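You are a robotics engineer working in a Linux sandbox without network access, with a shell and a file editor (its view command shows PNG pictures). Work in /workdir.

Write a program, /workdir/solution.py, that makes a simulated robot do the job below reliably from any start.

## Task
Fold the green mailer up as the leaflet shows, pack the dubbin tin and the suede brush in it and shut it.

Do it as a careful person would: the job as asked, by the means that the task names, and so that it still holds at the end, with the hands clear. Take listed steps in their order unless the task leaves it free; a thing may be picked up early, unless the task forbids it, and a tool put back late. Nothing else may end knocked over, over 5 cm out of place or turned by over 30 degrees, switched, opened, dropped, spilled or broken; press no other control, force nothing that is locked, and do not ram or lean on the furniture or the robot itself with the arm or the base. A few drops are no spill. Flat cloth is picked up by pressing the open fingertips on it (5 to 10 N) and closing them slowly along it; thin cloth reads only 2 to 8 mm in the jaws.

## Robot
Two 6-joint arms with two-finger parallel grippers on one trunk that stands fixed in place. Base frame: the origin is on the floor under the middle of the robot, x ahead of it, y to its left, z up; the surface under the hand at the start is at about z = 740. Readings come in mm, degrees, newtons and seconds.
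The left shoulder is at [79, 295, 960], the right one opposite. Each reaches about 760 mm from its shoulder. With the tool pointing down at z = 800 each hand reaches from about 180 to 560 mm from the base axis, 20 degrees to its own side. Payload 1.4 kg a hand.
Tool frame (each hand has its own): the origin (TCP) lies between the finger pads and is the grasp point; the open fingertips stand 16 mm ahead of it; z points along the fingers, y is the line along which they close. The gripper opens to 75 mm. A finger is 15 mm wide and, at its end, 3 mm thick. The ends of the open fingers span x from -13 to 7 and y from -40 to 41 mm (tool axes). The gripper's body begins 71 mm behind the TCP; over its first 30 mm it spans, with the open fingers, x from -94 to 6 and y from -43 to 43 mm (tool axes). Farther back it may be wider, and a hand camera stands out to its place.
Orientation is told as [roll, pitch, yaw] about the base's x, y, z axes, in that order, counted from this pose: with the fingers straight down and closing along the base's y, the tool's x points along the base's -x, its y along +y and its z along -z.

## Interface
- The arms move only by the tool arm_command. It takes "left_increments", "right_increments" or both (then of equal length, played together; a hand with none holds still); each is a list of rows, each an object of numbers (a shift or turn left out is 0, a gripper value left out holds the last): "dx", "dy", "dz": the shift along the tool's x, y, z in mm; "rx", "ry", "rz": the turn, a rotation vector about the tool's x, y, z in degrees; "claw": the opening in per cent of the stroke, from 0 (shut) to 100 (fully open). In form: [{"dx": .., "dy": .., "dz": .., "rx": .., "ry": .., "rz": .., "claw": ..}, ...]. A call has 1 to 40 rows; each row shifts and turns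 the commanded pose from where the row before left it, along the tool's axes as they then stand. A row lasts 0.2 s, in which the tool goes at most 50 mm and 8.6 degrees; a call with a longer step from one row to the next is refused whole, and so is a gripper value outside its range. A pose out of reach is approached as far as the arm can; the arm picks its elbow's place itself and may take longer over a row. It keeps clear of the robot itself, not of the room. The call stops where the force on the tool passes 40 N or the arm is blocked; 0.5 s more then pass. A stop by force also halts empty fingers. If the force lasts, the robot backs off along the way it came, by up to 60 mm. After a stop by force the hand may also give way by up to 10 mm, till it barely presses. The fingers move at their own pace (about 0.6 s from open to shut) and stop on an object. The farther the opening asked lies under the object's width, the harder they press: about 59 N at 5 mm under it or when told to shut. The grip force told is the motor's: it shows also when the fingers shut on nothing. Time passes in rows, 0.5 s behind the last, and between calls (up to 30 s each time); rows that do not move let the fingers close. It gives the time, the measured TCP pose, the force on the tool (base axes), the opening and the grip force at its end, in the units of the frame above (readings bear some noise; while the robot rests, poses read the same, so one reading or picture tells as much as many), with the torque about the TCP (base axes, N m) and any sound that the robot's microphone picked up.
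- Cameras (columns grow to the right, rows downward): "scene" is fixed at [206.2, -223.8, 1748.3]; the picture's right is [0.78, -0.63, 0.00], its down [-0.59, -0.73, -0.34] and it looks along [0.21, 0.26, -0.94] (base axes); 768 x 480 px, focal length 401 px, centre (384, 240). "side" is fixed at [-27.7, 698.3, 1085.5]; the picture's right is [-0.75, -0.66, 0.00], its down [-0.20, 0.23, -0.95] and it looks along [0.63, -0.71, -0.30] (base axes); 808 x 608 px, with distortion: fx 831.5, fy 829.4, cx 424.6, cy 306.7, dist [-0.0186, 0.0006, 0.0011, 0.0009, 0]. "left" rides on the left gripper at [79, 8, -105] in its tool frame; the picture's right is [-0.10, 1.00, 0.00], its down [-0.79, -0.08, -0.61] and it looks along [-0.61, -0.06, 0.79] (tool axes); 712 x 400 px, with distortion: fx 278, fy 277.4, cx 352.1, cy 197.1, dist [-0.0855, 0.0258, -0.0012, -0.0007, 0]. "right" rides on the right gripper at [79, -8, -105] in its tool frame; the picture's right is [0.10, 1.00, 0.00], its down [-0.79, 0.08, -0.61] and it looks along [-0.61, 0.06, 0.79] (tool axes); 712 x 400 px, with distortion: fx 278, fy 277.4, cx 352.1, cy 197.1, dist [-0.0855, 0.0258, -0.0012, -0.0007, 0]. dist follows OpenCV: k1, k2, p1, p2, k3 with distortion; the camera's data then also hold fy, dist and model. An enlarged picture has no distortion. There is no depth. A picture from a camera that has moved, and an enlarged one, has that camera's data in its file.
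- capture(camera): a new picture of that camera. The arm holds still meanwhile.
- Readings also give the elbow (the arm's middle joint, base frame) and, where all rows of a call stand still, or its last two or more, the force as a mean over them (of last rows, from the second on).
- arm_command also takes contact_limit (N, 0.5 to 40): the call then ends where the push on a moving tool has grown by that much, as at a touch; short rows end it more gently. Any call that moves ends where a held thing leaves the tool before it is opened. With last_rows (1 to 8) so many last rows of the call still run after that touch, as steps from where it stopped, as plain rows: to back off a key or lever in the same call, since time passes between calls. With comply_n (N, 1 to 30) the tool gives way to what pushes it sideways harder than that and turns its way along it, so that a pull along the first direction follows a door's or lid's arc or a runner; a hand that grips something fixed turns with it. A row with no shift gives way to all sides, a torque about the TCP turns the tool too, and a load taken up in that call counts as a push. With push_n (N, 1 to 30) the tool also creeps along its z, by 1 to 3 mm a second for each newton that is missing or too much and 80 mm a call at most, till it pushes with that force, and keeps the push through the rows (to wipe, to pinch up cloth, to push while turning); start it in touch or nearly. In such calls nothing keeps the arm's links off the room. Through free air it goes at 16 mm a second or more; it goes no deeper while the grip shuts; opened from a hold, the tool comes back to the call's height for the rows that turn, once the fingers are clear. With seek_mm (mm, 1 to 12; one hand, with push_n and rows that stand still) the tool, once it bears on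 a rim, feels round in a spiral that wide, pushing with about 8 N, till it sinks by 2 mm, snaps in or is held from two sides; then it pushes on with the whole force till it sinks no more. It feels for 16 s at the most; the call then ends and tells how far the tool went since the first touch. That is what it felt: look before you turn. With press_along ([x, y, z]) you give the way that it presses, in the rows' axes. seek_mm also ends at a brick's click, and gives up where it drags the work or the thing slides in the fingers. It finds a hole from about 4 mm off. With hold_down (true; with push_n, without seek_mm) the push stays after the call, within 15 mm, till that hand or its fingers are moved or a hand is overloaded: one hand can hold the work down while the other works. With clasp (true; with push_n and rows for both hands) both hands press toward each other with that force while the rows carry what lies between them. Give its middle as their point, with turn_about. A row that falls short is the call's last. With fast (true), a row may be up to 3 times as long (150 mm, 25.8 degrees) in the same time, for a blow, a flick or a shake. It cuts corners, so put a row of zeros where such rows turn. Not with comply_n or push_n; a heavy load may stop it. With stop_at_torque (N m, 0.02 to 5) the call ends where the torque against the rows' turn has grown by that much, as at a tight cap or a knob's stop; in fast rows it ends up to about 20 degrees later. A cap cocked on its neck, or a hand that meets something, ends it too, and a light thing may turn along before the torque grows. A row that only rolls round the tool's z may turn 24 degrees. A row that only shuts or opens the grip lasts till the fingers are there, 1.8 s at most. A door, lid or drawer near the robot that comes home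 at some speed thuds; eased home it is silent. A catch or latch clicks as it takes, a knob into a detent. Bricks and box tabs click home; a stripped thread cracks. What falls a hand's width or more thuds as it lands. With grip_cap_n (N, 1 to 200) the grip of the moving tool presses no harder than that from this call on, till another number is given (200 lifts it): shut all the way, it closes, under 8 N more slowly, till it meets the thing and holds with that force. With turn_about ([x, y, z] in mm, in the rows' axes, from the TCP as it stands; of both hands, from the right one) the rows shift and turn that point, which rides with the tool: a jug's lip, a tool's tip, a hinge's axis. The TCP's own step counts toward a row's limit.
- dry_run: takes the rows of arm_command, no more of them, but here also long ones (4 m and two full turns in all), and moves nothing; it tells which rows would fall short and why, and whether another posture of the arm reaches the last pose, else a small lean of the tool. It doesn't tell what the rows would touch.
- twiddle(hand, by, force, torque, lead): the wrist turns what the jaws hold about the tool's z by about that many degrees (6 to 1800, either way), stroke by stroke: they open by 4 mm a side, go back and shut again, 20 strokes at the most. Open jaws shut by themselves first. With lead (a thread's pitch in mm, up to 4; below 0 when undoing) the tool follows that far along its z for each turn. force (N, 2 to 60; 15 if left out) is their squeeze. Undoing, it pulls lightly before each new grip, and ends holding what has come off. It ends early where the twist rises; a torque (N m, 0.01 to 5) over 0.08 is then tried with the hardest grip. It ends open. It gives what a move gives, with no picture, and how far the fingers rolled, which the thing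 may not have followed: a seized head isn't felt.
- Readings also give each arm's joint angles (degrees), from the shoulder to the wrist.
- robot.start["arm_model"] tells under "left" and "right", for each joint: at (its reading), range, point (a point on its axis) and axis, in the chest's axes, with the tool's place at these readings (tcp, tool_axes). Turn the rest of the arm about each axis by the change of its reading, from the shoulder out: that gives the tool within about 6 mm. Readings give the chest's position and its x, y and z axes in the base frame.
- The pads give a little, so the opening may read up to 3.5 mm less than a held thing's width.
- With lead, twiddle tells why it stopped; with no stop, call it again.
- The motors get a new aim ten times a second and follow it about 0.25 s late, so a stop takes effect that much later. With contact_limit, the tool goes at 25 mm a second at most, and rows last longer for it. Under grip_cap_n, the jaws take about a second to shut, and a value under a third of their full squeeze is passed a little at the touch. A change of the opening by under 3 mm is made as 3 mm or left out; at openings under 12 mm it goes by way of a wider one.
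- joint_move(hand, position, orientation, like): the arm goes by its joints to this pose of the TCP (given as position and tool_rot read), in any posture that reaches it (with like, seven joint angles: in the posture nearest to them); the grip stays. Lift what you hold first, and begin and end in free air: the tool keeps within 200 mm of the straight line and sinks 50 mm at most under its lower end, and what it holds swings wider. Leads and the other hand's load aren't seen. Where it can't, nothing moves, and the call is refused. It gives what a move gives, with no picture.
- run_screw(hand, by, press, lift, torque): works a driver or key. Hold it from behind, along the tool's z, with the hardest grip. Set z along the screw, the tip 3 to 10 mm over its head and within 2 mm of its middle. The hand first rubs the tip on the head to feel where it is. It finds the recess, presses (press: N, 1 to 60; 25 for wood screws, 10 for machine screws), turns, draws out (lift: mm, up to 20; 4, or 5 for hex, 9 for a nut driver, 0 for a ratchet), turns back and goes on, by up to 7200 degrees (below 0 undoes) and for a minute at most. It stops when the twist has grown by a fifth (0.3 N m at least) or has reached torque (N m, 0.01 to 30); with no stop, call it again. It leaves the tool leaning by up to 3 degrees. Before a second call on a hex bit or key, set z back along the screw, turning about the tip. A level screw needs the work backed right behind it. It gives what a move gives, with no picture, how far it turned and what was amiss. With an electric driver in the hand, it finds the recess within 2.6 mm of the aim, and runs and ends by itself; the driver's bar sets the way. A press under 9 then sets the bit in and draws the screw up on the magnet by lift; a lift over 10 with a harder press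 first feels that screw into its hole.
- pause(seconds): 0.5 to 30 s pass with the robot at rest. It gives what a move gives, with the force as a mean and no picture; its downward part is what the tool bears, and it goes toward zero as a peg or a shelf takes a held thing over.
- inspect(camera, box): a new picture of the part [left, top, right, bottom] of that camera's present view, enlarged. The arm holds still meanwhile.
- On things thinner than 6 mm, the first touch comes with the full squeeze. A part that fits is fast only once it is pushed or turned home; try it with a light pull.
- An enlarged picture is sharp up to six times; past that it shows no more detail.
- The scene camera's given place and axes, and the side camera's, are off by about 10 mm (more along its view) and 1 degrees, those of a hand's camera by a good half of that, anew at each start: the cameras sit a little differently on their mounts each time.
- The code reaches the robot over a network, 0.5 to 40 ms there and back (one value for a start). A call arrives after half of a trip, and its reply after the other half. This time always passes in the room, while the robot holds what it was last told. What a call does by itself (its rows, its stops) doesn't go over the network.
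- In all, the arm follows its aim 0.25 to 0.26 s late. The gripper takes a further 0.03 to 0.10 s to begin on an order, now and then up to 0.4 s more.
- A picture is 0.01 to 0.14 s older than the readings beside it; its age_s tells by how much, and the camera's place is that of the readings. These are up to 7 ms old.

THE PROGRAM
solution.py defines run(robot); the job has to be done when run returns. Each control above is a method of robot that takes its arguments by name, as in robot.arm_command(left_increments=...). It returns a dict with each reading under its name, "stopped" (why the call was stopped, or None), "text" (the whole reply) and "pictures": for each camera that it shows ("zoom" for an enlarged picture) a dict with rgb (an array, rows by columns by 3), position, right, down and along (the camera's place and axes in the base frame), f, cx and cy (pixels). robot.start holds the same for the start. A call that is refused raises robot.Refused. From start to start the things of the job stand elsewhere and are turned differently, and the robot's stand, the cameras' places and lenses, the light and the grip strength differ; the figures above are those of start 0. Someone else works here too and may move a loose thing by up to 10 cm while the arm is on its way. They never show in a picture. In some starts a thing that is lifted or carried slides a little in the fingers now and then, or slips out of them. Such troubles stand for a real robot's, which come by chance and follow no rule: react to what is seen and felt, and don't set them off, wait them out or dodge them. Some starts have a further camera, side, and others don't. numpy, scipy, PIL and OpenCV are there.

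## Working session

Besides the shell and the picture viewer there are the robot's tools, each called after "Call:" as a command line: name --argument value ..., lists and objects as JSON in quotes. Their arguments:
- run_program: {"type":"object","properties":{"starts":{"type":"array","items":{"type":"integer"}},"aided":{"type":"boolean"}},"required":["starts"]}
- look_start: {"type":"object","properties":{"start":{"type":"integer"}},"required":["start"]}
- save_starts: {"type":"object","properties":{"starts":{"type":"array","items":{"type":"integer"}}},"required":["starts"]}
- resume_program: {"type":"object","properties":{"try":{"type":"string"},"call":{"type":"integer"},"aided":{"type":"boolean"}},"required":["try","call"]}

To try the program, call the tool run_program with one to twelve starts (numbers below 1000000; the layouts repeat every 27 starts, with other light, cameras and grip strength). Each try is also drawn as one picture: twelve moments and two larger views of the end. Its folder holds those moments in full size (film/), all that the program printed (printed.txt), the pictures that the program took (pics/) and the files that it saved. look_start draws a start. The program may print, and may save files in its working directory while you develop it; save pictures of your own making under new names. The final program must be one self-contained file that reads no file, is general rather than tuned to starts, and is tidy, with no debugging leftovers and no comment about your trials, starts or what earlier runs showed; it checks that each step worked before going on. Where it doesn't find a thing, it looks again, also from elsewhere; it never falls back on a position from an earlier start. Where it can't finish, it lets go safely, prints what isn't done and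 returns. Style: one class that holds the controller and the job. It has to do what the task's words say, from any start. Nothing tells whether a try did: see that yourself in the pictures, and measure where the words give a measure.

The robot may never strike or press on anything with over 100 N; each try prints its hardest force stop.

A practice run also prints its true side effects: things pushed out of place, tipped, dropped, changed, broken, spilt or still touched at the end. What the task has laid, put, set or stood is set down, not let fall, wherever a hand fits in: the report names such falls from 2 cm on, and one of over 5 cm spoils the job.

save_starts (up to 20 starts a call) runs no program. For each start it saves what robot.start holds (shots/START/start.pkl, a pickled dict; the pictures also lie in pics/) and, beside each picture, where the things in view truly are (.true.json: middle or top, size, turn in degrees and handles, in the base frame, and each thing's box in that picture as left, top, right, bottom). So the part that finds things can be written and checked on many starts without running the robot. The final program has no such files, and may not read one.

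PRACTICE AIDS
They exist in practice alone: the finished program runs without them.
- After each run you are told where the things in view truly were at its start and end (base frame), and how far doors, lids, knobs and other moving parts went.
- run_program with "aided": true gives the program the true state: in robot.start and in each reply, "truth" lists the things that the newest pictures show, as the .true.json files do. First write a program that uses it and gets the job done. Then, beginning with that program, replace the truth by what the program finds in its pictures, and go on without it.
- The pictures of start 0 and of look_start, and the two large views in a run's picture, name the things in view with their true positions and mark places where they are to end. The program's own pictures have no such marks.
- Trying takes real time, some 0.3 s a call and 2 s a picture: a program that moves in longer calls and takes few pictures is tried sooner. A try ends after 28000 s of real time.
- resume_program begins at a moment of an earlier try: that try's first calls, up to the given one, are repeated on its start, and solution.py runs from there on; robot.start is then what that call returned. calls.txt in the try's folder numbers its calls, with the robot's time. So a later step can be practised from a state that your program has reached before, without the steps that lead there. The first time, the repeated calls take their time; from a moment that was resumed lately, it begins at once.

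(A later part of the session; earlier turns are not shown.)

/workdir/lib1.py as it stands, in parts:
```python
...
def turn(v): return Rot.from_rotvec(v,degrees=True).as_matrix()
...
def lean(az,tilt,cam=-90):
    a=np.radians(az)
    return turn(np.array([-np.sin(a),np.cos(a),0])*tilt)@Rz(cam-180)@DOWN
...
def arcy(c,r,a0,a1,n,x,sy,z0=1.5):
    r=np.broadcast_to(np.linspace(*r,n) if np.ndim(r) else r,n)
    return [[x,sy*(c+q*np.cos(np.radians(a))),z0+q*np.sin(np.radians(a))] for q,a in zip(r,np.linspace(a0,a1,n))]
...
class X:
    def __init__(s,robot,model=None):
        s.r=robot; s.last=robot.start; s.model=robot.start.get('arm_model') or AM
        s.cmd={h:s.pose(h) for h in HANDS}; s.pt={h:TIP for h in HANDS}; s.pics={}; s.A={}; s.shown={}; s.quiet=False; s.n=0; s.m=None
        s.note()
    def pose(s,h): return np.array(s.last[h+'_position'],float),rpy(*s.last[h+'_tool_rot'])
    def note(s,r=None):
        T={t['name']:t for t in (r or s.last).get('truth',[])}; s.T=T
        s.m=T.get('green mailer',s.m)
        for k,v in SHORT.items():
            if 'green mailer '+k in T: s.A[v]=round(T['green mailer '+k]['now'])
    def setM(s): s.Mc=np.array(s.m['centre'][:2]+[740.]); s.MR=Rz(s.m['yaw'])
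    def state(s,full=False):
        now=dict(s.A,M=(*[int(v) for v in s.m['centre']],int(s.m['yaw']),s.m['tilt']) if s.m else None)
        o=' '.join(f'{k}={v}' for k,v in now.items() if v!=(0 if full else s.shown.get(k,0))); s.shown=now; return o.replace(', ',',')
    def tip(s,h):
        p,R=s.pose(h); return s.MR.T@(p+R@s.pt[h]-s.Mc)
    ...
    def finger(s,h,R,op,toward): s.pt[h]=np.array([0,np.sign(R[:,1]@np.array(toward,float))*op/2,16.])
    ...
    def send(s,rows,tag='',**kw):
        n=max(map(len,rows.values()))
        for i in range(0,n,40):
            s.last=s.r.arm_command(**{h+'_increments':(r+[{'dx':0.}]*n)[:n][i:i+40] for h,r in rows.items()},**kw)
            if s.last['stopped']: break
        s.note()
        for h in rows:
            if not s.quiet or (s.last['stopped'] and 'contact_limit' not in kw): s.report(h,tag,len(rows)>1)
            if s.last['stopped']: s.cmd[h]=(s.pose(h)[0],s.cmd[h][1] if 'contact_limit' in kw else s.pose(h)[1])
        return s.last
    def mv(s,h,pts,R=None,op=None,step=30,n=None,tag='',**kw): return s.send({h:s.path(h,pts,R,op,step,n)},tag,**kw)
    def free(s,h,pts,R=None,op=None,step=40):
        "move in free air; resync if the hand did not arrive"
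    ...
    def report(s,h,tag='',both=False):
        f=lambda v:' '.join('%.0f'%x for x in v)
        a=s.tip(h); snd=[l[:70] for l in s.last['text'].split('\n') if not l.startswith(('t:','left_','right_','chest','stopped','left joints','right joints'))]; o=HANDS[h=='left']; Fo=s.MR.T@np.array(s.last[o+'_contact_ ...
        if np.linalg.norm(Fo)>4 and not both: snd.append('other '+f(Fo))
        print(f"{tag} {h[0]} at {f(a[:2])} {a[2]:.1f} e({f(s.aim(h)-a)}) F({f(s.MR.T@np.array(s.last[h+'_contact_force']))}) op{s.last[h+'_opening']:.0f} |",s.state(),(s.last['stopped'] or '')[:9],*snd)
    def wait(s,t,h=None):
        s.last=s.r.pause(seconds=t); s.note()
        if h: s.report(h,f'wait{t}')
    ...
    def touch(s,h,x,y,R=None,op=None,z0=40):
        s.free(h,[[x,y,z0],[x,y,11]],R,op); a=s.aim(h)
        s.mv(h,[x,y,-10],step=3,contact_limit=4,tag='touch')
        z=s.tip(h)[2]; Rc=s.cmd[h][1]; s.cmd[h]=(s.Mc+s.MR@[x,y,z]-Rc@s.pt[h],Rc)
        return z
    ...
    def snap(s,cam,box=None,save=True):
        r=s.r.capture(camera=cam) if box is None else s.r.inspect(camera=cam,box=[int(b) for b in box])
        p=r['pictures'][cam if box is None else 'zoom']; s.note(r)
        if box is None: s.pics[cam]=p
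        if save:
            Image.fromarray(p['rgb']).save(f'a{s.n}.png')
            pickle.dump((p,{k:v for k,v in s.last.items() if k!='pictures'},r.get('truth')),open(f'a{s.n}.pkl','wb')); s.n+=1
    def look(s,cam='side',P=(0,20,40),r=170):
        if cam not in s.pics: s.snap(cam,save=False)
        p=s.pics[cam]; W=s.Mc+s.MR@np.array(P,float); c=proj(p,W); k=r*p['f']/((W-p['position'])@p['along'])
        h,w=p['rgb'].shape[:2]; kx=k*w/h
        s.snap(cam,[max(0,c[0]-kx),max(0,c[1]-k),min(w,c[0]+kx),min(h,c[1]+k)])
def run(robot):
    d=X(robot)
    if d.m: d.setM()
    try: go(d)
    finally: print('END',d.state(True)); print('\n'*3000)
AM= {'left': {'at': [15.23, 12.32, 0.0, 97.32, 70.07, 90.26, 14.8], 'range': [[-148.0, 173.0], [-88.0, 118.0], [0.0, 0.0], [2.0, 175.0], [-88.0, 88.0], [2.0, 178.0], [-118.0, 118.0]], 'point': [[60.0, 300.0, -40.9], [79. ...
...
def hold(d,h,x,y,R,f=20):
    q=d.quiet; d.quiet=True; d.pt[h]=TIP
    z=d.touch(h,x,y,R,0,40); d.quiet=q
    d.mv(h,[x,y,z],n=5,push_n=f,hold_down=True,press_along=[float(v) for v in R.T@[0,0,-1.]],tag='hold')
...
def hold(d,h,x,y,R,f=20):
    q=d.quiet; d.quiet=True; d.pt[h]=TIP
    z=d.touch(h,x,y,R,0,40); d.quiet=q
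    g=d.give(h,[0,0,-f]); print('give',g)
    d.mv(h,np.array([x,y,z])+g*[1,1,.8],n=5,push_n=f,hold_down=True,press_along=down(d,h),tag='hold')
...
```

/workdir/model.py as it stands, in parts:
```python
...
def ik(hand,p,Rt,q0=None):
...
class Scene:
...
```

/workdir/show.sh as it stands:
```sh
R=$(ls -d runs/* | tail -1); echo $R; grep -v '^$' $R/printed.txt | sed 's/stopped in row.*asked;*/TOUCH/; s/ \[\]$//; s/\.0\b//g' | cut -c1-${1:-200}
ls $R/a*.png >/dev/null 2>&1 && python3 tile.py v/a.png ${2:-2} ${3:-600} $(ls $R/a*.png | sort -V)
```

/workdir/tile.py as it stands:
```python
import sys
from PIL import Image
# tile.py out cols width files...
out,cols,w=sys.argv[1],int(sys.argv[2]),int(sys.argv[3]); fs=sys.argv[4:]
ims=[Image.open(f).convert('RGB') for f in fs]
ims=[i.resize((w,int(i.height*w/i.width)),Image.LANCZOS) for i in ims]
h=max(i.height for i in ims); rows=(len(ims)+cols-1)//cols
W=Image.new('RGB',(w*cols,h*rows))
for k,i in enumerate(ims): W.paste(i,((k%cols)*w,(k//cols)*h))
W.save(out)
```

```bash
cd /workdir
cat > e5.py <<'E'
def chain(d,h,hinge,out,L,R0,top,pre=20,gap=7,then=None,da=4,grp=2):
    out=np.array([*out,0.]); hinge=np.array([*hinge,0.]); up=np.array([0,0,1.]); ax=np.cross(up,out)
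    Rt=lambda t:turn(ax*t)@R0
    dr=lambda a:out*np.cos(np.radians(a))+up*np.sin(np.radians(a))
    d.finger(h,Rt(8),75,out); q=d.quiet; d.quiet=True
    p=hinge+out*(L+gap); z=d.touch(h,*p[:2],Rt(8),75); d.quiet=q
    if then: then()
    d.mv(h,[p+up*(z-1),hinge+out*(L-pre)+up*(z-1.5)],[Rt(8),Rt(11)],step=5,tag=f'z{z:.1f} load')
    A=np.arange(da,top+1,da)
    for i in range(0,len(A),grp):
        d.mv(h,[hinge+up*z+dr(a)*(L-pre) for a in A[i:i+grp]],Rt(11),n=1,tag='lift')
    d.mv(h,[hinge+up*z+dr(top*.8)*(L-pre),hinge+up*z+dr(top*.6)*(L-5),hinge+up*z+dr(top*.5)*(L+20)],step=15,tag='off')
def go(d):
    H=lean(-90,20,0)
    d.free('left',[0,10,80],H,0)
    d.snap('left',save=False); d.setM()
    d.free('right',[0,256,60],lean(90,8,0),75); d.snap('right',save=False)
    chain(d,'right',(0,53.5),(0,1),195,lean(0,0,0),56,then=lambda:hold(d,'left',0,10,H,22))
    d.snap('right')
E
cat lib1.py e5.py > solution.py
```

```text
(no output)
```

Call:
run_program --starts '[1]' --aided true

```text
start 1: the program ran to its end; ended at 27 s after 22 calls; force stops 0; side effects: care box is still touched; picture: runs/027_start1/film.png
truly, at the start (base frame, mm): green mailer middle [440.0, 87.0, 741.0], turned -177.0 degrees; dubbin tin middle [496.0, 318.0, 750.0], turned -97.0 degrees; green mailer inside top [440.0, 83.0, 743.0], turned -177.0 degrees; suede brush middle [582.0, -161.0, 752.0], turned -90.0 degrees; boot stud middle [458.0, -550.0, 870.0], turned -90.0 degrees; scrap tray middle [410.0, -415.0, 752.0], turned -90.0 degrees; worn stud middle [502.0, -550.0, 866.0], turned -90.0 degrees; green mailer tuck flap middle [453.0, -140.0, 741.0], turned to -0.0 degrees (shut 90.0, open 0.0); green mailer right lid wing middle [355.0,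 -74.0, 741.0], turned to 0.0 degrees (shut 90.0, open 0.0); green mailer right front ear middle [328.0, 157.0, 741.0], turned to -0.0 degrees (shut 90.0, open 0.0); green mailer lid middle [449.0, -67.0, 741.0], turned to -0.0 degrees (shut 90.0, open 0.0)
truly, at the end (base frame, mm): green mailer middle [440.0, 87.0, 741.0], turned -177.0 degrees; dubbin tin middle [496.0, 318.0, 750.0], turned -97.0 degrees; green mailer inside top [440.0, 83.0, 743.0], turned -177.0 degrees; suede brush middle [582.0, -161.0, 752.0], turned -90.0 degrees; green mailer back wall middle [445.0, 9.0, 741.0], turned to -0.0 degrees (shut 90.0, open 0.0); green mailer front wall middle [436.0, 164.0, 742.0], turned to 0.1 degrees (shut 90.0, open 0.0); green mailer tuck flap middle [453.0, -140.0, 753.0], turned to 0.7 degrees (shut 90.0, open 0.0); green mailer right outer wall middle [327.0, 80.0, 742.0], turned to 0.0 degrees (shut 90.0, open 0.0); green mailer left outer wall middle [553.0, 93.0, 742.0], turned to 0.0 degrees (shut 90.0, open 0.0); green mailer lid middle [449.0, -67.0, 746.0], turned to 5.3 degrees (shut 90.0, open 0.0); green mailer right back ear middle [337.0, 4.0, 742.0], turned to 0.0 degrees (shut 90.0, open 0.0); green mailer left back ear middle [553.0, 16.0, 742.0], turned to 0.0 degrees (shut 90.0, open 0.0); green mailer right front ear middle [328.0, 157.0, 742.0], turned to 0.0 degrees (shut 90.0, open 0.0); green mailer left front ear middle [544.0, 170.0, 742.0], turned to 0.0 degrees (shut 90.0, open 0.0); green mailer right wall top middle [300.0, 79.0, 742.0], turned to -0.0 degrees (shut 90.0, open 0.0); green mailer left wall top middle [581.0, 95.0, 742.0], turned to -0.0 degrees (shut 90.0, open 0.0)
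truly, parts that move: green mailer tuck flap turns from 90 (shut) to 0 (open) degrees: -0 at the start, -0 to 4.6 on the way, 0.7 at the end; green mailer right lid wing turns from 90 (shut) to 0 (open) degrees: 0 at the start, 0 to 0 on the way, 0 at the end; green mailer right front ear turns from 90 (shut) to 0 (open) degrees: -0 at the start, -0 to -0 on the way, 0 at the end; green mailer lid turns from 90 (shut) to 0 (open) degrees: -0 at the start, -0 to 17.5 on the way, 5.3 at the end; green mailer back wall turns from 90 (shut) to 0 (open) degrees: -0 at the start, -0 to 13.4 on the way, -0 at the end; green mailer front wall turns from 90 (shut) to 0 (open) degrees: 0 at the start, 0 to 0.1 on the way, 0.1 at the end; green mailer right outer wall turns from 90 (shut) to 0 (open) degrees: -0 at the start, -0 to -0 on the way, 0 at the end; green mailer left outer wall turns from 90 (shut) to 0 (open) degrees: -0 at the start, -0 to -0 on the way, 0 at the end
```

```bash
cd /workdir; sh show.sh
```

```text
runs/027_start1
resync left [ 0.  -0.4  6.5] [ 0.7  0.  -0.2]
give [  4.7 -15.8 -22.4]
hold l at 5 9 -1.1 e(-0 -15 -12) F(-2 -7 29) op0 | M=(440,87,741,-177,0) 
z1.1 load r at 0 243 0.7 e(-0 -15 -1) F(4 6 1) op75 |   other -3 -4 24
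lift r at -0 242 22.4 e(0 -16 3) F(-1 5 -2) op75 | lid=3 B=4  other -2 -5 24
lift r at -0 238 45.2 e(0 -16 4) F(-1 5 -2) op75 | lid=8 tuck=2 B=7  other -2 -4 24
lift r at -0 231 68.9 e(0 -17 3) F(-1 5 -1) op75 | lid=12 tuck=3 B=11  other -2 -4 25
lift r at -0 220 91.4 e(0 -18 2) F(-0 3 -1) op75 | lid=18 tuck=5 B=13  other -3 -5 23
lift r at -0 200 114.4 e(0 -12 -1) F(3 1 -1) op75 | lid=3 tuck=1 B=0  other -2 -3 21
lift r at -5 172 129.4 e(5 -2 2) F(4 1 0) op75 | lid=5  other -1 -5 24
lift r at -7 152 145.5 e(7 -0 1) F(4 1 -2) op75 |   other -2 -5 24
off r at 3 247 100.9 e(-3 -3 1) F(-4 -1 0) op75 |   other -1 -6 24
END lid=5 tuck=1 M=(440,87,741,-177,0)
```

```bash
cd /workdir
python3 - <<'E'
s=open('e5.py').read()
s=s[:s.index('def go(d)')]
open('lib1.py','a').write(s)
E
cat > e5.py <<'E'
def lift_off(d,h,dz=60):
    t=d.tip(h); d.cmd[h]=d.pose(h); d.mv(h,[t+[0,0,2],t+[0,0,dz]],n=3,tag='liftoff')
def go(d):
    H=lean(-90,12,0)
    d.free('left',[0,-70,80],H,0)
    d.snap('left',save=False); d.setM()
    d.free('right',[0,256,60],lean(90,8,0),75); d.snap('right',save=False)
    chain(d,'right',(0,0),(0,1),248.5,lean(0,0,0),28,pre=26,then=lambda:hold(d,'left',0,-70,H,22),grp=7)
    # under the lid
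    h='right'; d.pt[h]=TIP; U=lean(90,50,0)
    d.free(h,[0,275,60],U,0); z=d.touch(h,0,270,U,0)+2
    d.mv(h,[0,180,z],step=20,tag='under'); d.mv(h,[0,130,z],step=20,tag='under'); d.look('scene') if 0 else 0
    for a in(10,25,40,50):
        r=183-a*.5
        d.mv(h,[0,-53.5+r*np.cos(np.radians(a)),z+r*np.sin(np.radians(a))],step=20,tag=f'up{a}')
    d.snap(h)
    d.mv(h,arcy(-53.5,170,40,0,4,0,1,z),tag='down'); d.mv(h,[0,270,z+3],tag='out')
    lift_off(d,'left'); d.snap('left')
E
cat lib1.py e5.py > solution.py
```

```text
(no output)
```

Call:
run_program --starts '[1]' --aided true

```text
start 1: the program ran to its end; ended at 41 s after 31 calls; force stops 1, the hardest at 40 N; side effects: none; picture: runs/028_start1/film.png
truly, at the start (base frame, mm): green mailer middle [440.0, 87.0, 741.0], turned -177.0 degrees; dubbin tin middle [496.0, 318.0, 750.0], turned -97.0 degrees; green mailer inside top [440.0, 83.0, 743.0], turned -177.0 degrees; suede brush middle [582.0, -161.0, 752.0], turned -90.0 degrees; boot stud middle [458.0, -550.0, 870.0], turned -90.0 degrees; scrap tray middle [410.0, -415.0, 752.0], turned -90.0 degrees; worn stud middle [502.0, -550.0, 866.0], turned -90.0 degrees; green mailer tuck flap middle [453.0, -140.0, 741.0], turned to -0.0 degrees (shut 90.0, open 0.0); green mailer right lid wing middle [355.0, -74.0, 741.0], turned to 0.0 degrees (shut 90.0, open 0.0); green mailer right front ear middle [328.0, 157.0, 741.0], turned to -0.0 degrees (shut 90.0, open 0.0); green mailer lid middle [449.0, -67.0, 741.0], turned to -0.0 degrees (shut 90.0, open 0.0)
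truly, at the end (base frame, mm): green mailer middle [428.0, 190.0, 741.0], turned -175.0 degrees; dubbin tin middle [495.0, 327.0, 750.0], turned -97.0 degrees; green mailer inside top [428.0, 186.0, 743.0], turned -175.0 degrees; suede brush middle [582.0, -161.0, 752.0], turned -90.0 degrees; green mailer back wall middle [434.0, 112.0, 741.0], turned to -0.0 degrees (shut 90.0, open 0.0); green mailer front wall middle [422.0, 268.0, 742.0], turned to 0.2 degrees (shut 90.0, open 0.0); green mailer left outer wall middle [541.0, 199.0, 742.0], turned to 0.0 degrees (shut 90.0, open 0.0); green mailer left back ear middle [542.0, 123.0, 742.0], turned to 0.1 degrees (shut 90.0, open 0.0); green mailer right outer wall middle [315.0, 181.0, 742.0], turned to 0.0 degrees (shut 90.0, open 0.0); green mailer right back ear middle [326.0, 105.0, 742.0], turned to 0.1 degrees (shut 90.0, open 0.0); green mailer lid middle [440.0, 36.0, 742.0], turned to 0.5 degrees (shut 90.0, open 0.0); green mailer left wall top middle [568.0, 202.0, 742.0], turned to -0.0 degrees (shut 90.0, open 0.0); green mailer left front ear middle [530.0, 275.0, 742.0], turned to 0.0 degrees (shut 90.0, open 0.0); green mailer tuck flap middle [446.0, -36.0, 743.0], turned to -0.1 degrees (shut 90.0, open 0.0); green mailer right wall top middle [288.0, 179.0, 742.0], turned to -0.0 degrees (shut 90.0, open 0.0); green mailer right front ear middle [314.0, 258.0, 742.0], turned to 0.0 degrees (shut 90.0, open 0.0)
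truly, parts that move: green mailer tuck flap turns from 90 (shut) to 0 (open) degrees: -0 at the start, -0.2 to 4.6 on the way, -0.1 at the end; green mailer right lid wing turns from 90 (shut) to 0 (open) degrees: 0 at the start, 0 to 0 on the way, 0 at the end; green mailer right front ear turns from 90 (shut) to 0 (open) degrees: -0 at the start, -0 to -0 on the way, 0 at the end; green mailer lid turns from 90 (shut) to 0 (open) degrees: -0 at the start, -0 to 17.4 on the way, 0.5 at the end; green mailer front wall turns from 90 (shut) to 0 (open) degrees: 0 at the start, 0 to 2.6 on the way, 0.2 at the end; green mailer left front ear turns from 90 (shut) to 0 (open) degrees: -0 at the start, -0 to -0 on the way, 0 at the end; green mailer left outer wall turns from 90 (shut) to 0 (open) degrees: -0 at the start, -0 to 0.4 on the way, 0 at the end; green mailer right outer wall turns from 90 (shut) to 0 (open) degrees: -0 at the start, -0 to 0.4 on the way, 0 at the end
```

```bash
cd /workdir; sh show.sh
```

```text
runs/028_start1
resync left [-2.8 -0.   6.1] [ 0.3 -0.  -0.5]
give [  0.5  -9.2 -17.3]
hold l at 5 -71 -1.3 e(-4 -8 -9) F(-2 -3 30) op0 | M=(440,87,742,-177,0) 
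z0.8 load r at -1 243 0.4 e(1 -20 -1) F(3 7 2) op75 |   other -2 -2 23
lift r at -2 216 102.9 e(2 -19 2) F(-0 4 -0) op75 | lid=17 tuck=5 F=3 B=13 M=(440,87,744,-177,3)  other -2 -2 24
off r at 3 263 65.3 e(-3 -2 1) F(-4 -0 -1) op75 | lid=1 tuck=1 F=0 B=-1 M=(440,87,742,-177,0)  other -3 -4 24
touch r at 1 273 2.3 e(-1 -3 -12) F(-4 3 2) op0 |  stopped i other -1 -3 22
under r at 2 265 5.3 e(-2 -85 -1) F(1 0 1) op0 |  stopped i stops so far: 1, the hardest at 40 N other -1 -2 6
under r at 6 138 4 e(-6 -8 0) F(-1 8 5) op1 | lid=0 tuck=0 B=0 M=(428,192,741,-176,0)  stops so far: 1, the hardest at 40 N other -1 -4 6
up10 r at -1 126 26.1 e(1 -4 9) F(-1 -0 -1) op0 | M=(428,193,741,-176,0)  stops so far: 1, the hardest at 40 N other -1 -1 5
up25 r at 1 106 68.2 e(-1 -5 8) F(-0 0 -2) op0 |   stops so far: 1, the hardest at 40 N other 0 -3 6
up40 r at 3 73 102.2 e(-3 -2 7) F(0 -0 -2) op0 |   stops so far: 1, the hardest at 40 N other -0 -2 6
up50 r at 3 49 119.1 e(-3 -1 6) F(-2 -0 -1) op0 |   stops so far: 1, the hardest at 40 N other -1 -2 6
down r at 5 118 5.8 e(-5 -1 -2) F(2 2 6) op0 |   stops so far: 1, the hardest at 40 N other -1 -2 5
out r at -5 272 6.9 e(5 -2 0) F(2 -1 -0) op0 | M=(428,190,741,-175,0)  stops so far: 1, the hardest at 40 N other -0 -2 4
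liftoff l at -1 -71 55.9 e(5 -2 7) F(-0 0 -2) op0 |   stops so far: 1, the hardest at 40 N
END M=(428,190,741,-175,0)
```

```bash
cd /workdir; cut -c1-220 runs/028_start1/calls.txt | sed -n 12,22p; ls runs/028_start1; grep -h stopped runs/025_start1/calls.txt | cut -c1-250
```

```text
12 15.7 s arm_command
13 17.9 s arm_command
14 19.8 s arm_command
15 21.7 s arm_command
16 23.4 s arm_command
17 24.6 s arm_command
18 25.5 s arm_command
19 26.6 s arm_command
20 28.3 s arm_command
21 29.3 s arm_command
22 31.2 s arm_command
a0.pkl
a0.png
a1.pkl
a1.png
calls.txt
film
film.png
pics
printed.txt
solution.py
```

```bash
cd /workdir; cat > e5.py <<'E'
def go(d):
    d.snap('left',save=False); d.setM(); h='right'; U=lean(90,50,0)
    d.cmd[h]=(d.Mc+d.MR@[0,270,2.3]-d.MR@U@TIP,d.MR@U)
    print(d.last['text'][:0], d.last['left_contact_force'])
    for i in range(3):
        d.wait(1); print(d.last['left_mean force'],d.tip('left'))
    d.mv(h,[0,255,4.3],step=20,tag='under'); print(d.last['stopped'],d.last['left_contact_force'],d.tip('left'))
    d.mv(h,[0,270,4.3],step=20,tag='under'); print(d.last['stopped'],d.last['left_contact_force'],d.tip('left'))
    d.mv(h,[0,280,44.3],step=20,tag='under'); print(d.last['stopped'],d.last['left_contact_force'],d.tip('left'))
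E
cat lib1.py e5.py > solution.py
```

```text
(no output)
```

Call:
resume_program --try "028_start1" --call 18 --aided true

```text
start 1: the program ran to its end; ended at 33 s after 7 calls; force stops 0; side effects: care box front is still touched; picture: runs/029_start1/film.png
truly, at the start (base frame, mm): green mailer middle [440.0, 87.0, 741.0], turned -177.0 degrees; dubbin tin middle [496.0, 318.0, 750.0], turned -97.0 degrees; green mailer inside top [440.0, 83.0, 743.0], turned -177.0 degrees; suede brush middle [582.0, -161.0, 752.0], turned -90.0 degrees; boot stud middle [458.0, -550.0, 870.0], turned -90.0 degrees; scrap tray middle [410.0, -415.0, 752.0], turned -90.0 degrees; worn stud middle [502.0, -550.0, 866.0], turned -90.0 degrees; green mailer tuck flap middle [453.0, -140.0, 741.0], turned to -0.0 degrees (shut 90.0, open 0.0); green mailer right lid wing middle [355.0, -74.0, 741.0], turned to 0.0 degrees (shut 90.0, open 0.0); green mailer right front ear middle [328.0, 157.0, 741.0], turned to -0.0 degrees (shut 90.0, open 0.0); green mailer lid middle [449.0, -67.0, 741.0], turned to -0.0 degrees (shut 90.0, open 0.0)
truly, at the end (base frame, mm): green mailer middle [440.0, 87.0, 742.0], turned -177.0 degrees; dubbin tin middle [496.0, 318.0, 750.0], turned -97.0 degrees; green mailer inside top [440.0, 83.0, 743.0], turned -177.0 degrees; suede brush middle [582.0, -161.0, 752.0], turned -90.0 degrees; green mailer front wall middle [436.0, 164.0, 741.0], turned to 0.4 degrees (shut 90.0, open 0.0); green mailer tuck flap middle [453.0, -140.0, 742.0], turned to 0.8 degrees (shut 90.0, open 0.0); green mailer right front ear middle [328.0, 157.0, 742.0], turned to 0.0 degrees (shut 90.0, open 0.0); green mailer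 left front ear middle [544.0, 169.0, 742.0], turned to 0.0 degrees (shut 90.0, open 0.0); green mailer right outer wall middle [327.0, 80.0, 742.0], turned to 0.3 degrees (shut 90.0, open 0.0); green mailer left outer wall middle [553.0, 93.0, 742.0], turned to 0.3 degrees (shut 90.0, open 0.0); green mailer lid middle [449.0, -68.0, 742.0], turned to 1.1 degrees (shut 90.0, open 0.0); green mailer back wall middle [445.0, 9.0, 742.0], turned to -1.2 degrees (shut 90.0, open 0.0); green mailer right wall top middle [300.0, 79.0, 742.0], turned to -0.0 degrees (shut 90.0, open 0.0); green mailer left wall top middle [581.0, 95.0, 742.0], turned to -0.0 degrees (shut 90.0, open 0.0); green mailer left lid wing middle [544.0, -63.0, 742.0], turned to -0.0 degrees (shut 90.0, open 0.0); green mailer right lid wing middle [355.0, -74.0, 742.0], turned to -0.0 degrees (shut 90.0, open 0.0)
truly, parts that move: green mailer tuck flap turns from 90 (shut) to 0 (open) degrees: -0 at the start, -0 to 4.6 on the way, 0.8 at the end; green mailer right lid wing turns from 90 (shut) to 0 (open) degrees: 0 at the start, 0 to 0 on the way, -0 at the end; green mailer right front ear turns from 90 (shut) to 0 (open) degrees: -0 at the start, -0 to -0 on the way, 0 at the end; green mailer lid turns from 90 (shut) to 0 (open) degrees: -0 at the start, -0 to 17.4 on the way, 1.1 at the end; green mailer front wall turns from 90 (shut) to 0 (open) degrees: 0 at the start, 0 to 2.6 on the way, 0.4 at the end; green mailer left front ear turns from 90 (shut) to 0 (open) degrees: -0 at the start, -0 to -0 on the way, 0 at the end; green mailer left outer wall turns from 90 (shut) to 0 (open) degrees: -0 at the start, -0 to 0.4 on the way, 0.3 at the end; green mailer right outer wall turns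 from 90 (shut) to 0 (open) degrees: -0 at the start, -0 to 0.4 on the way, 0.3 at the end
```

```bash
cd /workdir; sh show.sh 300
```

```text
runs/029_start1
 [2, 2.1, 23.3]
[1.5, 2.62, 22.6] [  2.7 -70.3   0.5]
[1.36, 2.58, 22.05] [  2.7 -70.3   0.5]
[1.35, 2.58, 22.19] [  2.7 -70.3   0.5]
under r at 5 258 8.7 e(-5 -3 -4) F(-3 1 -2) op0 | B=-1 lid=1 tuck=1 M=(440,87,742,-177,0)  other -2 -2 22
None [2.4, 1.8, 21.9] [  2.7 -70.3   0.5]
under r at -3 271 12.4 e(3 -1 -8) F(3 -0 1) op0 |   other -2 -3 23
None [1.4, 3.2, 22.9] [  2.7 -70.3   0.5]
under r at -1 282 48.8 e(1 -2 -5) F(-1 0 -1) op0 |   other -3 -3 23
None [2.8, 2.9, 22.6] [  2.7 -70.3   0.5]
END B=-1 lid=1 tuck=1 M=(440,87,742,-177,0)
```

```bash
cd /workdir
cat > e5.py <<'E'
def lift_off(d,h,dz=60):
    t=d.tip(h); d.cmd[h]=d.pose(h); d.mv(h,[t+[0,0,2],t+[0,0,dz]],n=3,tag='liftoff')
def tuck_edge(B,lid,tuck):
    a=np.radians(np.cumsum([B,lid,tuck])); l=np.array([49.1,103.5,42.4])
    return np.array([0,53.5+l@np.cos(a),l@np.sin(a)])
def go(d):
    H=lean(-90,12,0); h='right'
    d.free('left',[0,-70,80],H,0)
    d.snap('left',save=False); d.setM()
    R=lean(90,8,0); d.finger(h,R,75,(0,1,0))
    d.free(h,[0,256,60],R,75); d.snap(h,save=False)
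    z=d.touch(h,0,256,R,75); hold(d,'left',0,-70,H,24); pre=30
    d.mv(h,[[0,256,z-1],[0,248.5-pre,z-1.5]],[R,lean(90,12,0)],step=5,tag='load')
    for Ws in([(4,4,1),(8,9,2),(12,15,4)],[(14,21,5),(14,27,5)],[(14,33,5),(14,39,5)],[(14,45,5)]):
        d.mv(h,[tuck_edge(*w)+[0,-pre,z+3] for w in Ws],n=2,tag='lift')
    d.mv(h,[tuck_edge(10,40,5)+[0,-10,0],tuck_edge(6,30,3)+[0,20,0]],tag='off')
    d.pt[h]=TIP; U=lean(90,50,0)
    d.free(h,[0,275,60],U,0); z=d.touch(h,0,270,U,0)+2
    if d.A['lid']<4: return
    d.mv(h,[0,180,z],step=20,tag='under'); d.mv(h,[0,130,z],step=20,tag='under')
    for a in(10,25,40,50):
        r=183-a*.5
        d.mv(h,[0,-53.5+r*np.cos(np.radians(a)),z+r*np.sin(np.radians(a))],step=20,tag=f'up{a}')
    d.snap(h)
    d.mv(h,arcy(-53.5,170,40,0,4,0,1,z),tag='down'); d.mv(h,[0,270,z+3],tag='out')
    lift_off(d,'left'); d.snap('left')
E
cat lib1.py e5.py > solution.py
```

```text
(no output)
```

Call:
run_program --starts '[1]' --aided true

```text
start 1: the program ran to its end; ended at 47 s after 36 calls; force stops 1, the hardest at 40 N; side effects: none; picture: runs/030_start1/film.png
truly, at the start (base frame, mm): green mailer middle [440.0, 87.0, 741.0], turned -177.0 degrees; dubbin tin middle [496.0, 318.0, 750.0], turned -97.0 degrees; green mailer inside top [440.0, 83.0, 743.0], turned -177.0 degrees; suede brush middle [582.0, -161.0, 752.0], turned -90.0 degrees; boot stud middle [458.0, -550.0, 870.0], turned -90.0 degrees; scrap tray middle [410.0, -415.0, 752.0], turned -90.0 degrees; worn stud middle [502.0, -550.0, 866.0], turned -90.0 degrees; green mailer tuck flap middle [453.0, -140.0, 741.0], turned to -0.0 degrees (shut 90.0, open 0.0); green mailer right lid wing middle [355.0, -74.0, 741.0], turned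 to 0.0 degrees (shut 90.0, open 0.0); green mailer right front ear middle [328.0, 157.0, 741.0], turned to -0.0 degrees (shut 90.0, open 0.0); green mailer lid middle [449.0, -67.0, 741.0], turned to -0.0 degrees (shut 90.0, open 0.0)
truly, at the end (base frame, mm): green mailer middle [431.0, 131.0, 741.0], turned -175.0 degrees; dubbin tin middle [496.0, 318.0, 750.0], turned -97.0 degrees; green mailer inside top [431.0, 127.0, 743.0], turned -175.0 degrees; suede brush middle [582.0, -161.0, 752.0], turned -90.0 degrees; green mailer front wall middle [423.0, 208.0, 742.0], turned to 1.3 degrees (shut 90.0, open 0.0); green mailer tuck flap middle [450.0, -80.0, 805.0], turned to 1.3 degrees (shut 90.0, open 0.0); green mailer left front ear middle [531.0, 217.0, 742.0], turned to 0.3 degrees (shut 90.0, open 0.0); green mailer left outer wall middle [543.0, 142.0, 742.0], turned to 0.7 degrees (shut 90.0, open 0.0); green mailer back wall middle [438.0, 53.0, 743.0], turned to 4.4 degrees (shut 90.0, open 0.0); green mailer right front ear middle [316.0, 197.0, 742.0], turned to 0.3 degrees (shut 90.0, open 0.0); green mailer right outer wall middle [318.0, 121.0, 742.0], turned to 0.7 degrees (shut 90.0, open 0.0); green mailer left wall top middle [571.0, 144.0, 742.0], turned to -0.0 degrees (shut 90.0, open 0.0); green mailer left back ear middle [545.0, 65.0, 743.0], turned to 0.3 degrees (shut 90.0, open 0.0); green mailer right wall top middle [290.0, 118.0, 742.0], turned to 0.0 degrees (shut 90.0, open 0.0); green mailer right back ear middle [330.0, 45.0, 743.0], turned to 0.2 degrees (shut 90.0, open 0.0); green mailer left inner wall middle [598.0, 147.0, 742.0], turned to -0.0 degrees (shut 90.0, open 0.0)
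truly, parts that move: green mailer tuck flap turns from 90 (shut) to 0 (open) degrees: -0 at the start, -0 to 5.2 on the way, 1.3 at the end; green mailer right lid wing turns from 90 (shut) to 0 (open) degrees: 0 at the start, 0 to 0 on the way, -0 at the end; green mailer right front ear turns from 90 (shut) to 0 (open) degrees: -0 at the start, -0 to 0.3 on the way, 0.3 at the end; green mailer lid turns from 90 (shut) to 0 (open) degrees: -0 at the start, -0 to 54.2 on the way, 33.8 at the end; green mailer front wall turns from 90 (shut) to 0 (open) degrees: 0 at the start, 0 to 10 on the way, 1.3 at the end; green mailer left front ear turns from 90 (shut) to 0 (open) degrees: -0 at the start, -0 to 0.3 on the way, 0.3 at the end; green mailer left outer wall turns from 90 (shut) to 0 (open) degrees: -0 at the start, -0 to 1.8 on the way, 0.7 at the end; green mailer right outer wall turns from 90 (shut) to 0 (open) degrees: -0 at the start, -0 to 1.8 on the way, 0.7 at the end
```

```bash
cd /workdir; sh show.sh
```

```text
runs/030_start1
resync right [-5.   1.4  2.4] [-0.4  0.6  0.7]
resync right [5.6 0.6 0.5] [-0.1 -0.6  0. ]
touch r at 2 256 0.8 e(-2 0 -11) F(-3 -1 3) op75 | M=(440,87,741,-177,0) stopped i
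resync left [-2.1  1.5  4.9] [ 0.5  0.2 -0.6]
give [  0.5  -9.9 -18.8]
hold l at 4 -73 -2.5 e(-3 -7 -9) F(-2 -4 29) op0 | M=(440,87,742,-177,0) 
load r at 2 242 1.5 e(-2 -23 -2) F(-2 8 -0) op75 |   other -2 -3 25
lift r at 1 224 81.3 e(-1 -23 2) F(-0 8 1) op75 | lid=16 tuck=5 B=11  other -2 -2 26
lift r at 1 197 116.2 e(-1 -18 -2) F(2 5 1) op75 | lid=35 B=10 M=(440,87,741,-177,0)  other -2 -3 26
lift r at 2 168 136.6 e(-2 -12 -2) F(5 5 1) op75 | lid=52 B=8  other -2 -3 26
lift r at -4 145 143.5 e(4 -2 -1) F(5 2 -1) op75 | lid=19 tuck=1 B=-1 M=(440,87,742,-177,0)  other -1 -4 26
off r at 4 240 92.1 e(-4 -1 1) F(-2 -2 -1) op75 |   other -2 -4 26
touch r at 3 270 2 e(-3 -0 -12) F(0 1 -1) op0 |  stopped i other -2 -2 25
under r at 4 216 4.8 e(-4 -36 -1) F(-0 -0 0) op0 | lid=22 B=0 stopped i stops so far: 1, the hardest at 40 N other -2 -3 7
under r at 5 140 6.1 e(-5 -10 -2) F(4 14 9) op0 | lid=30 tuck=4 M=(432,124,742,-174,0)  stops so far: 1, the hardest at 40 N other -0 -6 10
up10 r at 3 124 31.1 e(-3 -3 4) F(-2 3 -1) op0 | lid=39 B=2 M=(432,126,741,-174,0)  stops so far: 1, the hardest at 40 N other -1 -4 6
up25 r at 2 103 68.6 e(-2 -2 7) F(-1 1 -2) op0 | lid=41 tuck=3 F=4 B=9 LO=1 RO=1 M=(432,126,745,-174,4)  stops so far: 1, the hardest at 40 N other -1 -5 13
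up40 r at 3 76 98.3 e(-3 -5 10) F(1 2 -2) op0 | lid=51 tuck=1 F=8 B=14 LO=2 RO=2 M=(432,126,749,-174,8)  stops so far: 1, the hardest at 40 N other -2 -6 14
up50 r at 4 54 114.5 e(-4 -6 10) F(-0 3 -3) op0 | lid=54 F=10 B=24 M=(432,127,751,-174,10)  stops so far: 1, the hardest at 40 N other -1 -5 14
down r at 7 124 12.6 e(-7 -7 -9) F(-1 14 10) op0 | lid=34 tuck=3 F=1 B=0 LO=1 RO=1 M=(431,135,741,-174,0)  stops so far: 1, the hardest at 40 N other -0 -6 12
out r at -2 270 4.2 e(2 -0 3) F(3 -1 1) op0 | tuck=1 B=4 M=(431,131,741,-175,0)  stops so far: 1, the hardest at 40 N other -0 -3 5
liftoff l at -0 -74 56.6 e(5 -4 6) F(-1 -0 -1) op0 |   stops so far: 1, the hardest at 40 N
END lid=34 tuck=1 F=1 B=4 LO=1 RO=1 M=(431,131,741,-175,0)
```

```bash
cd /workdir
cut -c1-100 runs/030_start1/calls.txt | sed -n 14,24p
cat >> lib1.py <<'E'
def lift_off(d,h,dz=60):
    t=d.tip(h); d.cmd[h]=d.pose(h); d.mv(h,[t+[0,0,2],t+[0,0,dz]],n=3,tag='liftoff')
def tuck_edge(B,lid,tuck,F=0,l3=42.4):
    a=np.radians(np.cumsum([F,B,lid,tuck])); l=np.array([107,49.1,103.5,l3])
    return np.array([0,-53.5+l@np.cos(a),1.5+l@np.sin(a)])
E
cat > e5.py <<'E'
def go(d):
    h='right'; d.snap(h,save=False); d.setM(); d.pt[h]=np.zeros(3); lid=d.A['lid']
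    G=lambda F,B,lid,t=0,l3=24:(tuck_edge(B,lid,t,F,l3),lean(90,90-F-B-lid-t,0))
    p,R=G(0,0,lid,8)
    d.free(h,[p-R[:,2]*70],R,60); d.mv(h,p,tag='onto'); d.mv(h,p,op=0,n=2,tag='grip',grip_cap_n=20); d.snap(h)
    for F in(15,30,45,55):
        d.mv(h,*G(F,5,35,-5-F*.2),tag=f'F{F}')
    for F in(35,15,-2):
        d.mv(h,*G(F,0,35,-F*.2),tag=f'F{F}')
    lift_off(d,'left',40); hold(d,'left',0,5,lean(-90,25,0),22)
    for B in(15,30,50,70,85,95):
        d.mv(h,*G(0,B,35-B*.1,-B*.25),tag=f'B{B}')
    d.mv(h,*G(0,50,20,0),tag='back'); p,R=G(0,50,20,0)
    d.mv(h,p,op=50,n=2); d.mv(h,p-R[:,2]*60,tag='off'); d.snap(h)
E
cat lib1.py e5.py > solution.py
```

```text
14 17.2 s arm_command
15 18.8 s arm_command
16 21.1 s arm_command
17 22.9 s arm_command
18 24.2 s arm_command
19 25.6 s arm_command
20 26.5 s arm_command
21 28.0 s arm_command
22 29.7 s arm_command
23 30.8 s arm_command
24 32.0 s arm_command
```

Call:
resume_program --try "030_start1" --call 17 --aided true

```text
start 1: the program ran to its end; ended at 60 s after 31 calls; force stops 0; side effects: care box is still touched; picture: runs/031_start1/film.png
truly, at the start (base frame, mm): green mailer middle [440.0, 87.0, 741.0], turned -177.0 degrees; dubbin tin middle [496.0, 318.0, 750.0], turned -97.0 degrees; green mailer inside top [440.0, 83.0, 743.0], turned -177.0 degrees; suede brush middle [582.0, -161.0, 752.0], turned -90.0 degrees; boot stud middle [458.0, -550.0, 870.0], turned -90.0 degrees; scrap tray middle [410.0, -415.0, 752.0], turned -90.0 degrees; worn stud middle [502.0, -550.0, 866.0], turned -90.0 degrees; green mailer tuck flap middle [453.0, -140.0, 741.0], turned to -0.0 degrees (shut 90.0, open 0.0); green mailer right lid wing middle [355.0, -74.0, 741.0], turned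 to 0.0 degrees (shut 90.0, open 0.0); green mailer right front ear middle [328.0, 157.0, 741.0], turned to -0.0 degrees (shut 90.0, open 0.0); green mailer lid middle [449.0, -67.0, 741.0], turned to -0.0 degrees (shut 90.0, open 0.0)
truly, at the end (base frame, mm): green mailer middle [444.0, 80.0, 741.0], turned -177.0 degrees; dubbin tin middle [496.0, 318.0, 750.0], turned -97.0 degrees; green mailer inside top [444.0, 76.0, 743.0], turned -177.0 degrees; suede brush middle [582.0, -161.0, 752.0], turned -90.0 degrees; green mailer front wall middle [440.0, 158.0, 742.0], turned to 0.5 degrees (shut 90.0, open 0.0); green mailer back wall middle [448.0, 2.0, 741.0], turned to -0.0 degrees (shut 90.0, open 0.0); green mailer left outer wall middle [557.0, 86.0, 742.0], turned to 0.2 degrees (shut 90.0, open 0.0); green mailer right outer wall middle [331.0, 74.0, 742.0], turned to 0.2 degrees (shut 90.0, open 0.0); green mailer left front ear middle [548.0, 163.0, 742.0], turned to 0.0 degrees (shut 90.0, open 0.0); green mailer tuck flap middle [456.0, -146.0, 748.0], turned to 0.0 degrees (shut 90.0, open 0.0); green mailer right front ear middle [332.0, 151.0, 742.0], turned to 0.0 degrees (shut 90.0, open 0.0); green mailer left back ear middle [556.0, 9.0, 742.0], turned to 0.0 degrees (shut 90.0, open 0.0); green mailer left wall top middle [585.0, 88.0, 742.0], turned to -0.0 degrees (shut 90.0, open 0.0); green mailer right back ear middle [340.0, -2.0, 742.0], turned to 0.0 degrees (shut 90.0, open 0.0); green mailer right wall top middle [303.0, 73.0, 742.0], turned to -0.0 degrees (shut 90.0, open 0.0); green mailer lid middle [452.0, -74.0, 744.0], turned to 2.9 degrees (shut 90.0, open 0.0)
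truly, parts that move: green mailer tuck flap turns from 90 (shut) to 0 (open) degrees: -0 at the start, -0 to 5.2 on the way, 0 at the end; green mailer right lid wing turns from 90 (shut) to 0 (open) degrees: 0 at the start, 0 to 0 on the way, 0 at the end; green mailer right front ear turns from 90 (shut) to 0 (open) degrees: -0 at the start, -0 to -0 on the way, 0 at the end; green mailer lid turns from 90 (shut) to 0 (open) degrees: -0 at the start, -0 to 16.3 on the way, 2.9 at the end; green mailer front wall turns from 90 (shut) to 0 (open) degrees: 0 at the start, 0 to 0.5 on the way, 0.5 at the end; green mailer left front ear turns from 90 (shut) to 0 (open) degrees: -0 at the start, -0 to -0 on the way, 0 at the end; green mailer left outer wall turns from 90 (shut) to 0 (open) degrees: -0 at the start, -0 to 0.2 on the way, 0.2 at the end; green mailer right outer wall turns from 90 (shut) to 0 (open) degrees: -0 at the start, -0 to 0.2 on the way, 0.2 at the end
```

```bash
cd /workdir; sh show.sh
```

```text
runs/031_start1
resync right [  0.9 -24.6  -5.3] [ 4.9  1.  -0.3]
onto r at 6 225 40.9 e(-6 -1 -1) F(-1 1 1) op60 | B=-2 lid=1 M=(440,87,742,-177,1)  other -2 -4 25
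grip r at 0 223 40.5 e(-0 1 -1) F(2 -0 0) op0 | lid=3  other -2 -3 26
F15 r at -5 170 149.7 e(5 2 -1) F(-1 -1 -1) op0 |   other -2 -2 26
F30 r at -5 127 206.2 e(5 -0 -5) F(3 0 1) op0 |   other -2 -4 25
F45 r at -1 87 234 e(1 -17 7) F(4 2 0) op0 |   right hand out of reach, approached as far as the arm can: row 3 (row  other -2 -3 26
F55 r at 3 88 231.7 e(-3 -60 27) F(-3 -1 0) op0 |   right hand out of reach, approached as far as the arm can: row 1 (row  other -1 -3 26
F35 r at 4 171 160.2 e(-4 -50 49) F(-3 0 -0) op0 |   other -1 -4 25
F15 r at 4 214 83.2 e(-4 -34 56) F(3 0 1) op0 |   other -2 -4 25
F-2 r at 2 224 15 e(-2 -14 51) F(3 1 9) op0 |   other -2 -4 25
liftoff l at -1 -76 20.8 e(3 4 19) F(0 0 -1) op0 | M=(440,87,742,-177,0)  other 3 1 9
resync left [  8.5 -10.8  -8.7] [ 3.3 -1.  -0.6]
resync left [ 2.8 -3.  -7.1] [ 0.9 -0.3 -0.1]
give [  8.2 -18.2 -24.8]
hold l at -4 5 -1 e(12 -19 -13) F(-1 -8 29) op0 | B=0 M=(444,80,741,-177,0) 
B15 r at -0 209 64.1 e(0 -22 45) F(-2 1 -1) op0 |   other -3 -6 24
B30 r at -2 187 98.2 e(2 -28 39) F(1 -0 -1) op0 |   other -3 -7 24
B50 r at -9 146 134.8 e(9 -34 28) F(0 -0 -1) op0 |   other -1 -6 23
B70 r at -12 96 158.1 e(12 -36 16) F(3 2 -1) op0 |   other -2 -6 23
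B85 r at -8 76 160.9 e(8 -56 10) F(2 1 -0) op0 |   right hand out of reach, approached as far as the arm can: row 2 (row  other -2 -6 23
B95 r at -6 76 160 e(6 -82 3) F(1 2 0) op0 |   right hand out of reach, approached as far as the arm can: row 1 (row  other -3 -6 22
back r at 3 202 98.7 e(-3 -73 60) F(-2 1 -1) op0 |   other -1 -7 24
 r at 2 200 99.9 e(-2 -71 59) F(0 -0 0) op50 |   other -1 -6 23
off r at -5 241 139.2 e(5 -92 76) F(-0 1 -1) op50 |   other -2 -8 23
END lid=3 M=(444,80,741,-177,0)
```

```bash
cd /workdir; python3 - <<'E'
s=open('lib1.py').read()
s=s.replace("""        s.note()
    def pose""","""        s.note(); s.log={}
        if 'STATE' in globals() and round(s.last['t'],1) in STATE: s.cmd={h:(np.array(a),np.array(b)) for h,(a,b) in STATE[round(s.last['t'],1)].items()}; print('restored')
    def keep(s): s.log[round(s.last['t'],1)]={h:(a.tolist(),b.tolist()) for h,(a,b) in s.cmd.items()}
    def pose""",1)
s=s.replace("""            if s.last['stopped']: s.cmd[h]=(s.pose(h)[0],s.cmd[h][1] if 'contact_limit' in kw else s.pose(h)[1])
""","""            if s.last['stopped']: s.cmd[h]=(s.pose(h)[0],s.cmd[h][1] if 'contact_limit' in kw else s.pose(h)[1])
            if any(k.startswith(h+' hand out of reach') for k in s.last): s.cmd[h]=s.pose(h)
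        s.keep()
""")
s=s.replace("""    finally: print('END'""","""    finally: pickle.dump(d.log,open('state.pkl','wb')); print('END'""")
s=s.replace("""print(f"{tag} {h[0]} at""","""print(f"[{s.last['t']}] {tag} {h[0]} at""")
open('lib1.py','w').write(s)
open('build.py','w').write('''import sys,pickle,glob
src=open('lib1.py').read()+open(sys.argv[1]).read()
if len(sys.argv)>2:
    r=glob.glob(f'runs/{sys.argv[2]}*')[0]; t=float(sys.argv[3]); L=pickle.load(open(r+'/state.pkl','rb'))
    src+=f'STATE={ {t:L[t]} }\\n'
    print(r[5:],[l.split()[0] for l in open(r+'/calls.txt') if len(l.split())>1 and l.split()[1]==str(t)])
open('solution.py','w').write(src)
''')
E
python3 - <<'E'
from model import *
def te(B,lid,tuck,F=0,l3=24):
    a=np.radians(np.cumsum([F,B,lid,tuck])); l=np.array([107,49.1,103.5,l3])
    return np.array([0,-53.5+l@np.cos(a),1.5+l@np.sin(a)])
T=lambda v:Rot.from_rotvec(v,degrees=True).as_matrix()
for xc,yc in((430,80),(400,0)):
  S=Scene(xc,yc,180)
  for sk in(0,25):
    print('---',xc,yc,sk)
    for F,B,lid,t in((0,0,20,8),(50,5,25,-15),(0,70,25,-20),(0,90,25,-25)):
        R=T([F+B+lid+t-90,0,0])@T([0,sk,0])@lean(0,0,0)
        p=S.Mc+S.MR@(te(B,lid,t,F)+[25*(sk>0),0,0]); q,e=ik('right',p,S.MR@R); print((F,B),q[J].round(),round(e))
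E
```

```text
--- 430 80 0
(0, 0) [ 2. 53. 95. 28. 28.  4.] 0
(50, 5) [30. 50. 36. 81. 69. 32.] 0
(0, 70) [33. 54. 43. 75. 77. 34.] 0
(0, 90) [42. 88. 20. 88. 90. 42.] 206
--- 430 80 25
(0, 0) [  2.  40. 137. -44.  38.  40.] 0
(50, 5) [37. 18. 88. 39. 87. 44.] 0
(0, 70) [40. 25. 91. 35. 96. 42.] 0
(0, 90) [ 50.  47.  55.  61. 109.  47.] 0
--- 400 0 0
(0, 0) [-10.  54.  94.  50.  30. -21.] 0
(50, 5) [22. 30. 69. 71. 67. 24.] 0
(0, 70) [26. 34. 76. 63. 77. 27.] 0
(0, 90) [37. 53. 44. 83. 90. 37.] 0
--- 400 0 25
(0, 0) [-14.  37. 138. -22.  29.  18.] 0
(50, 5) [ 29.   3. 106.  37.  82.  37.] 0
(0, 70) [ 34.  10. 112.  29.  92.  36.] 0
(0, 90) [ 46.  26.  89.  47. 108.  43.] 0
```

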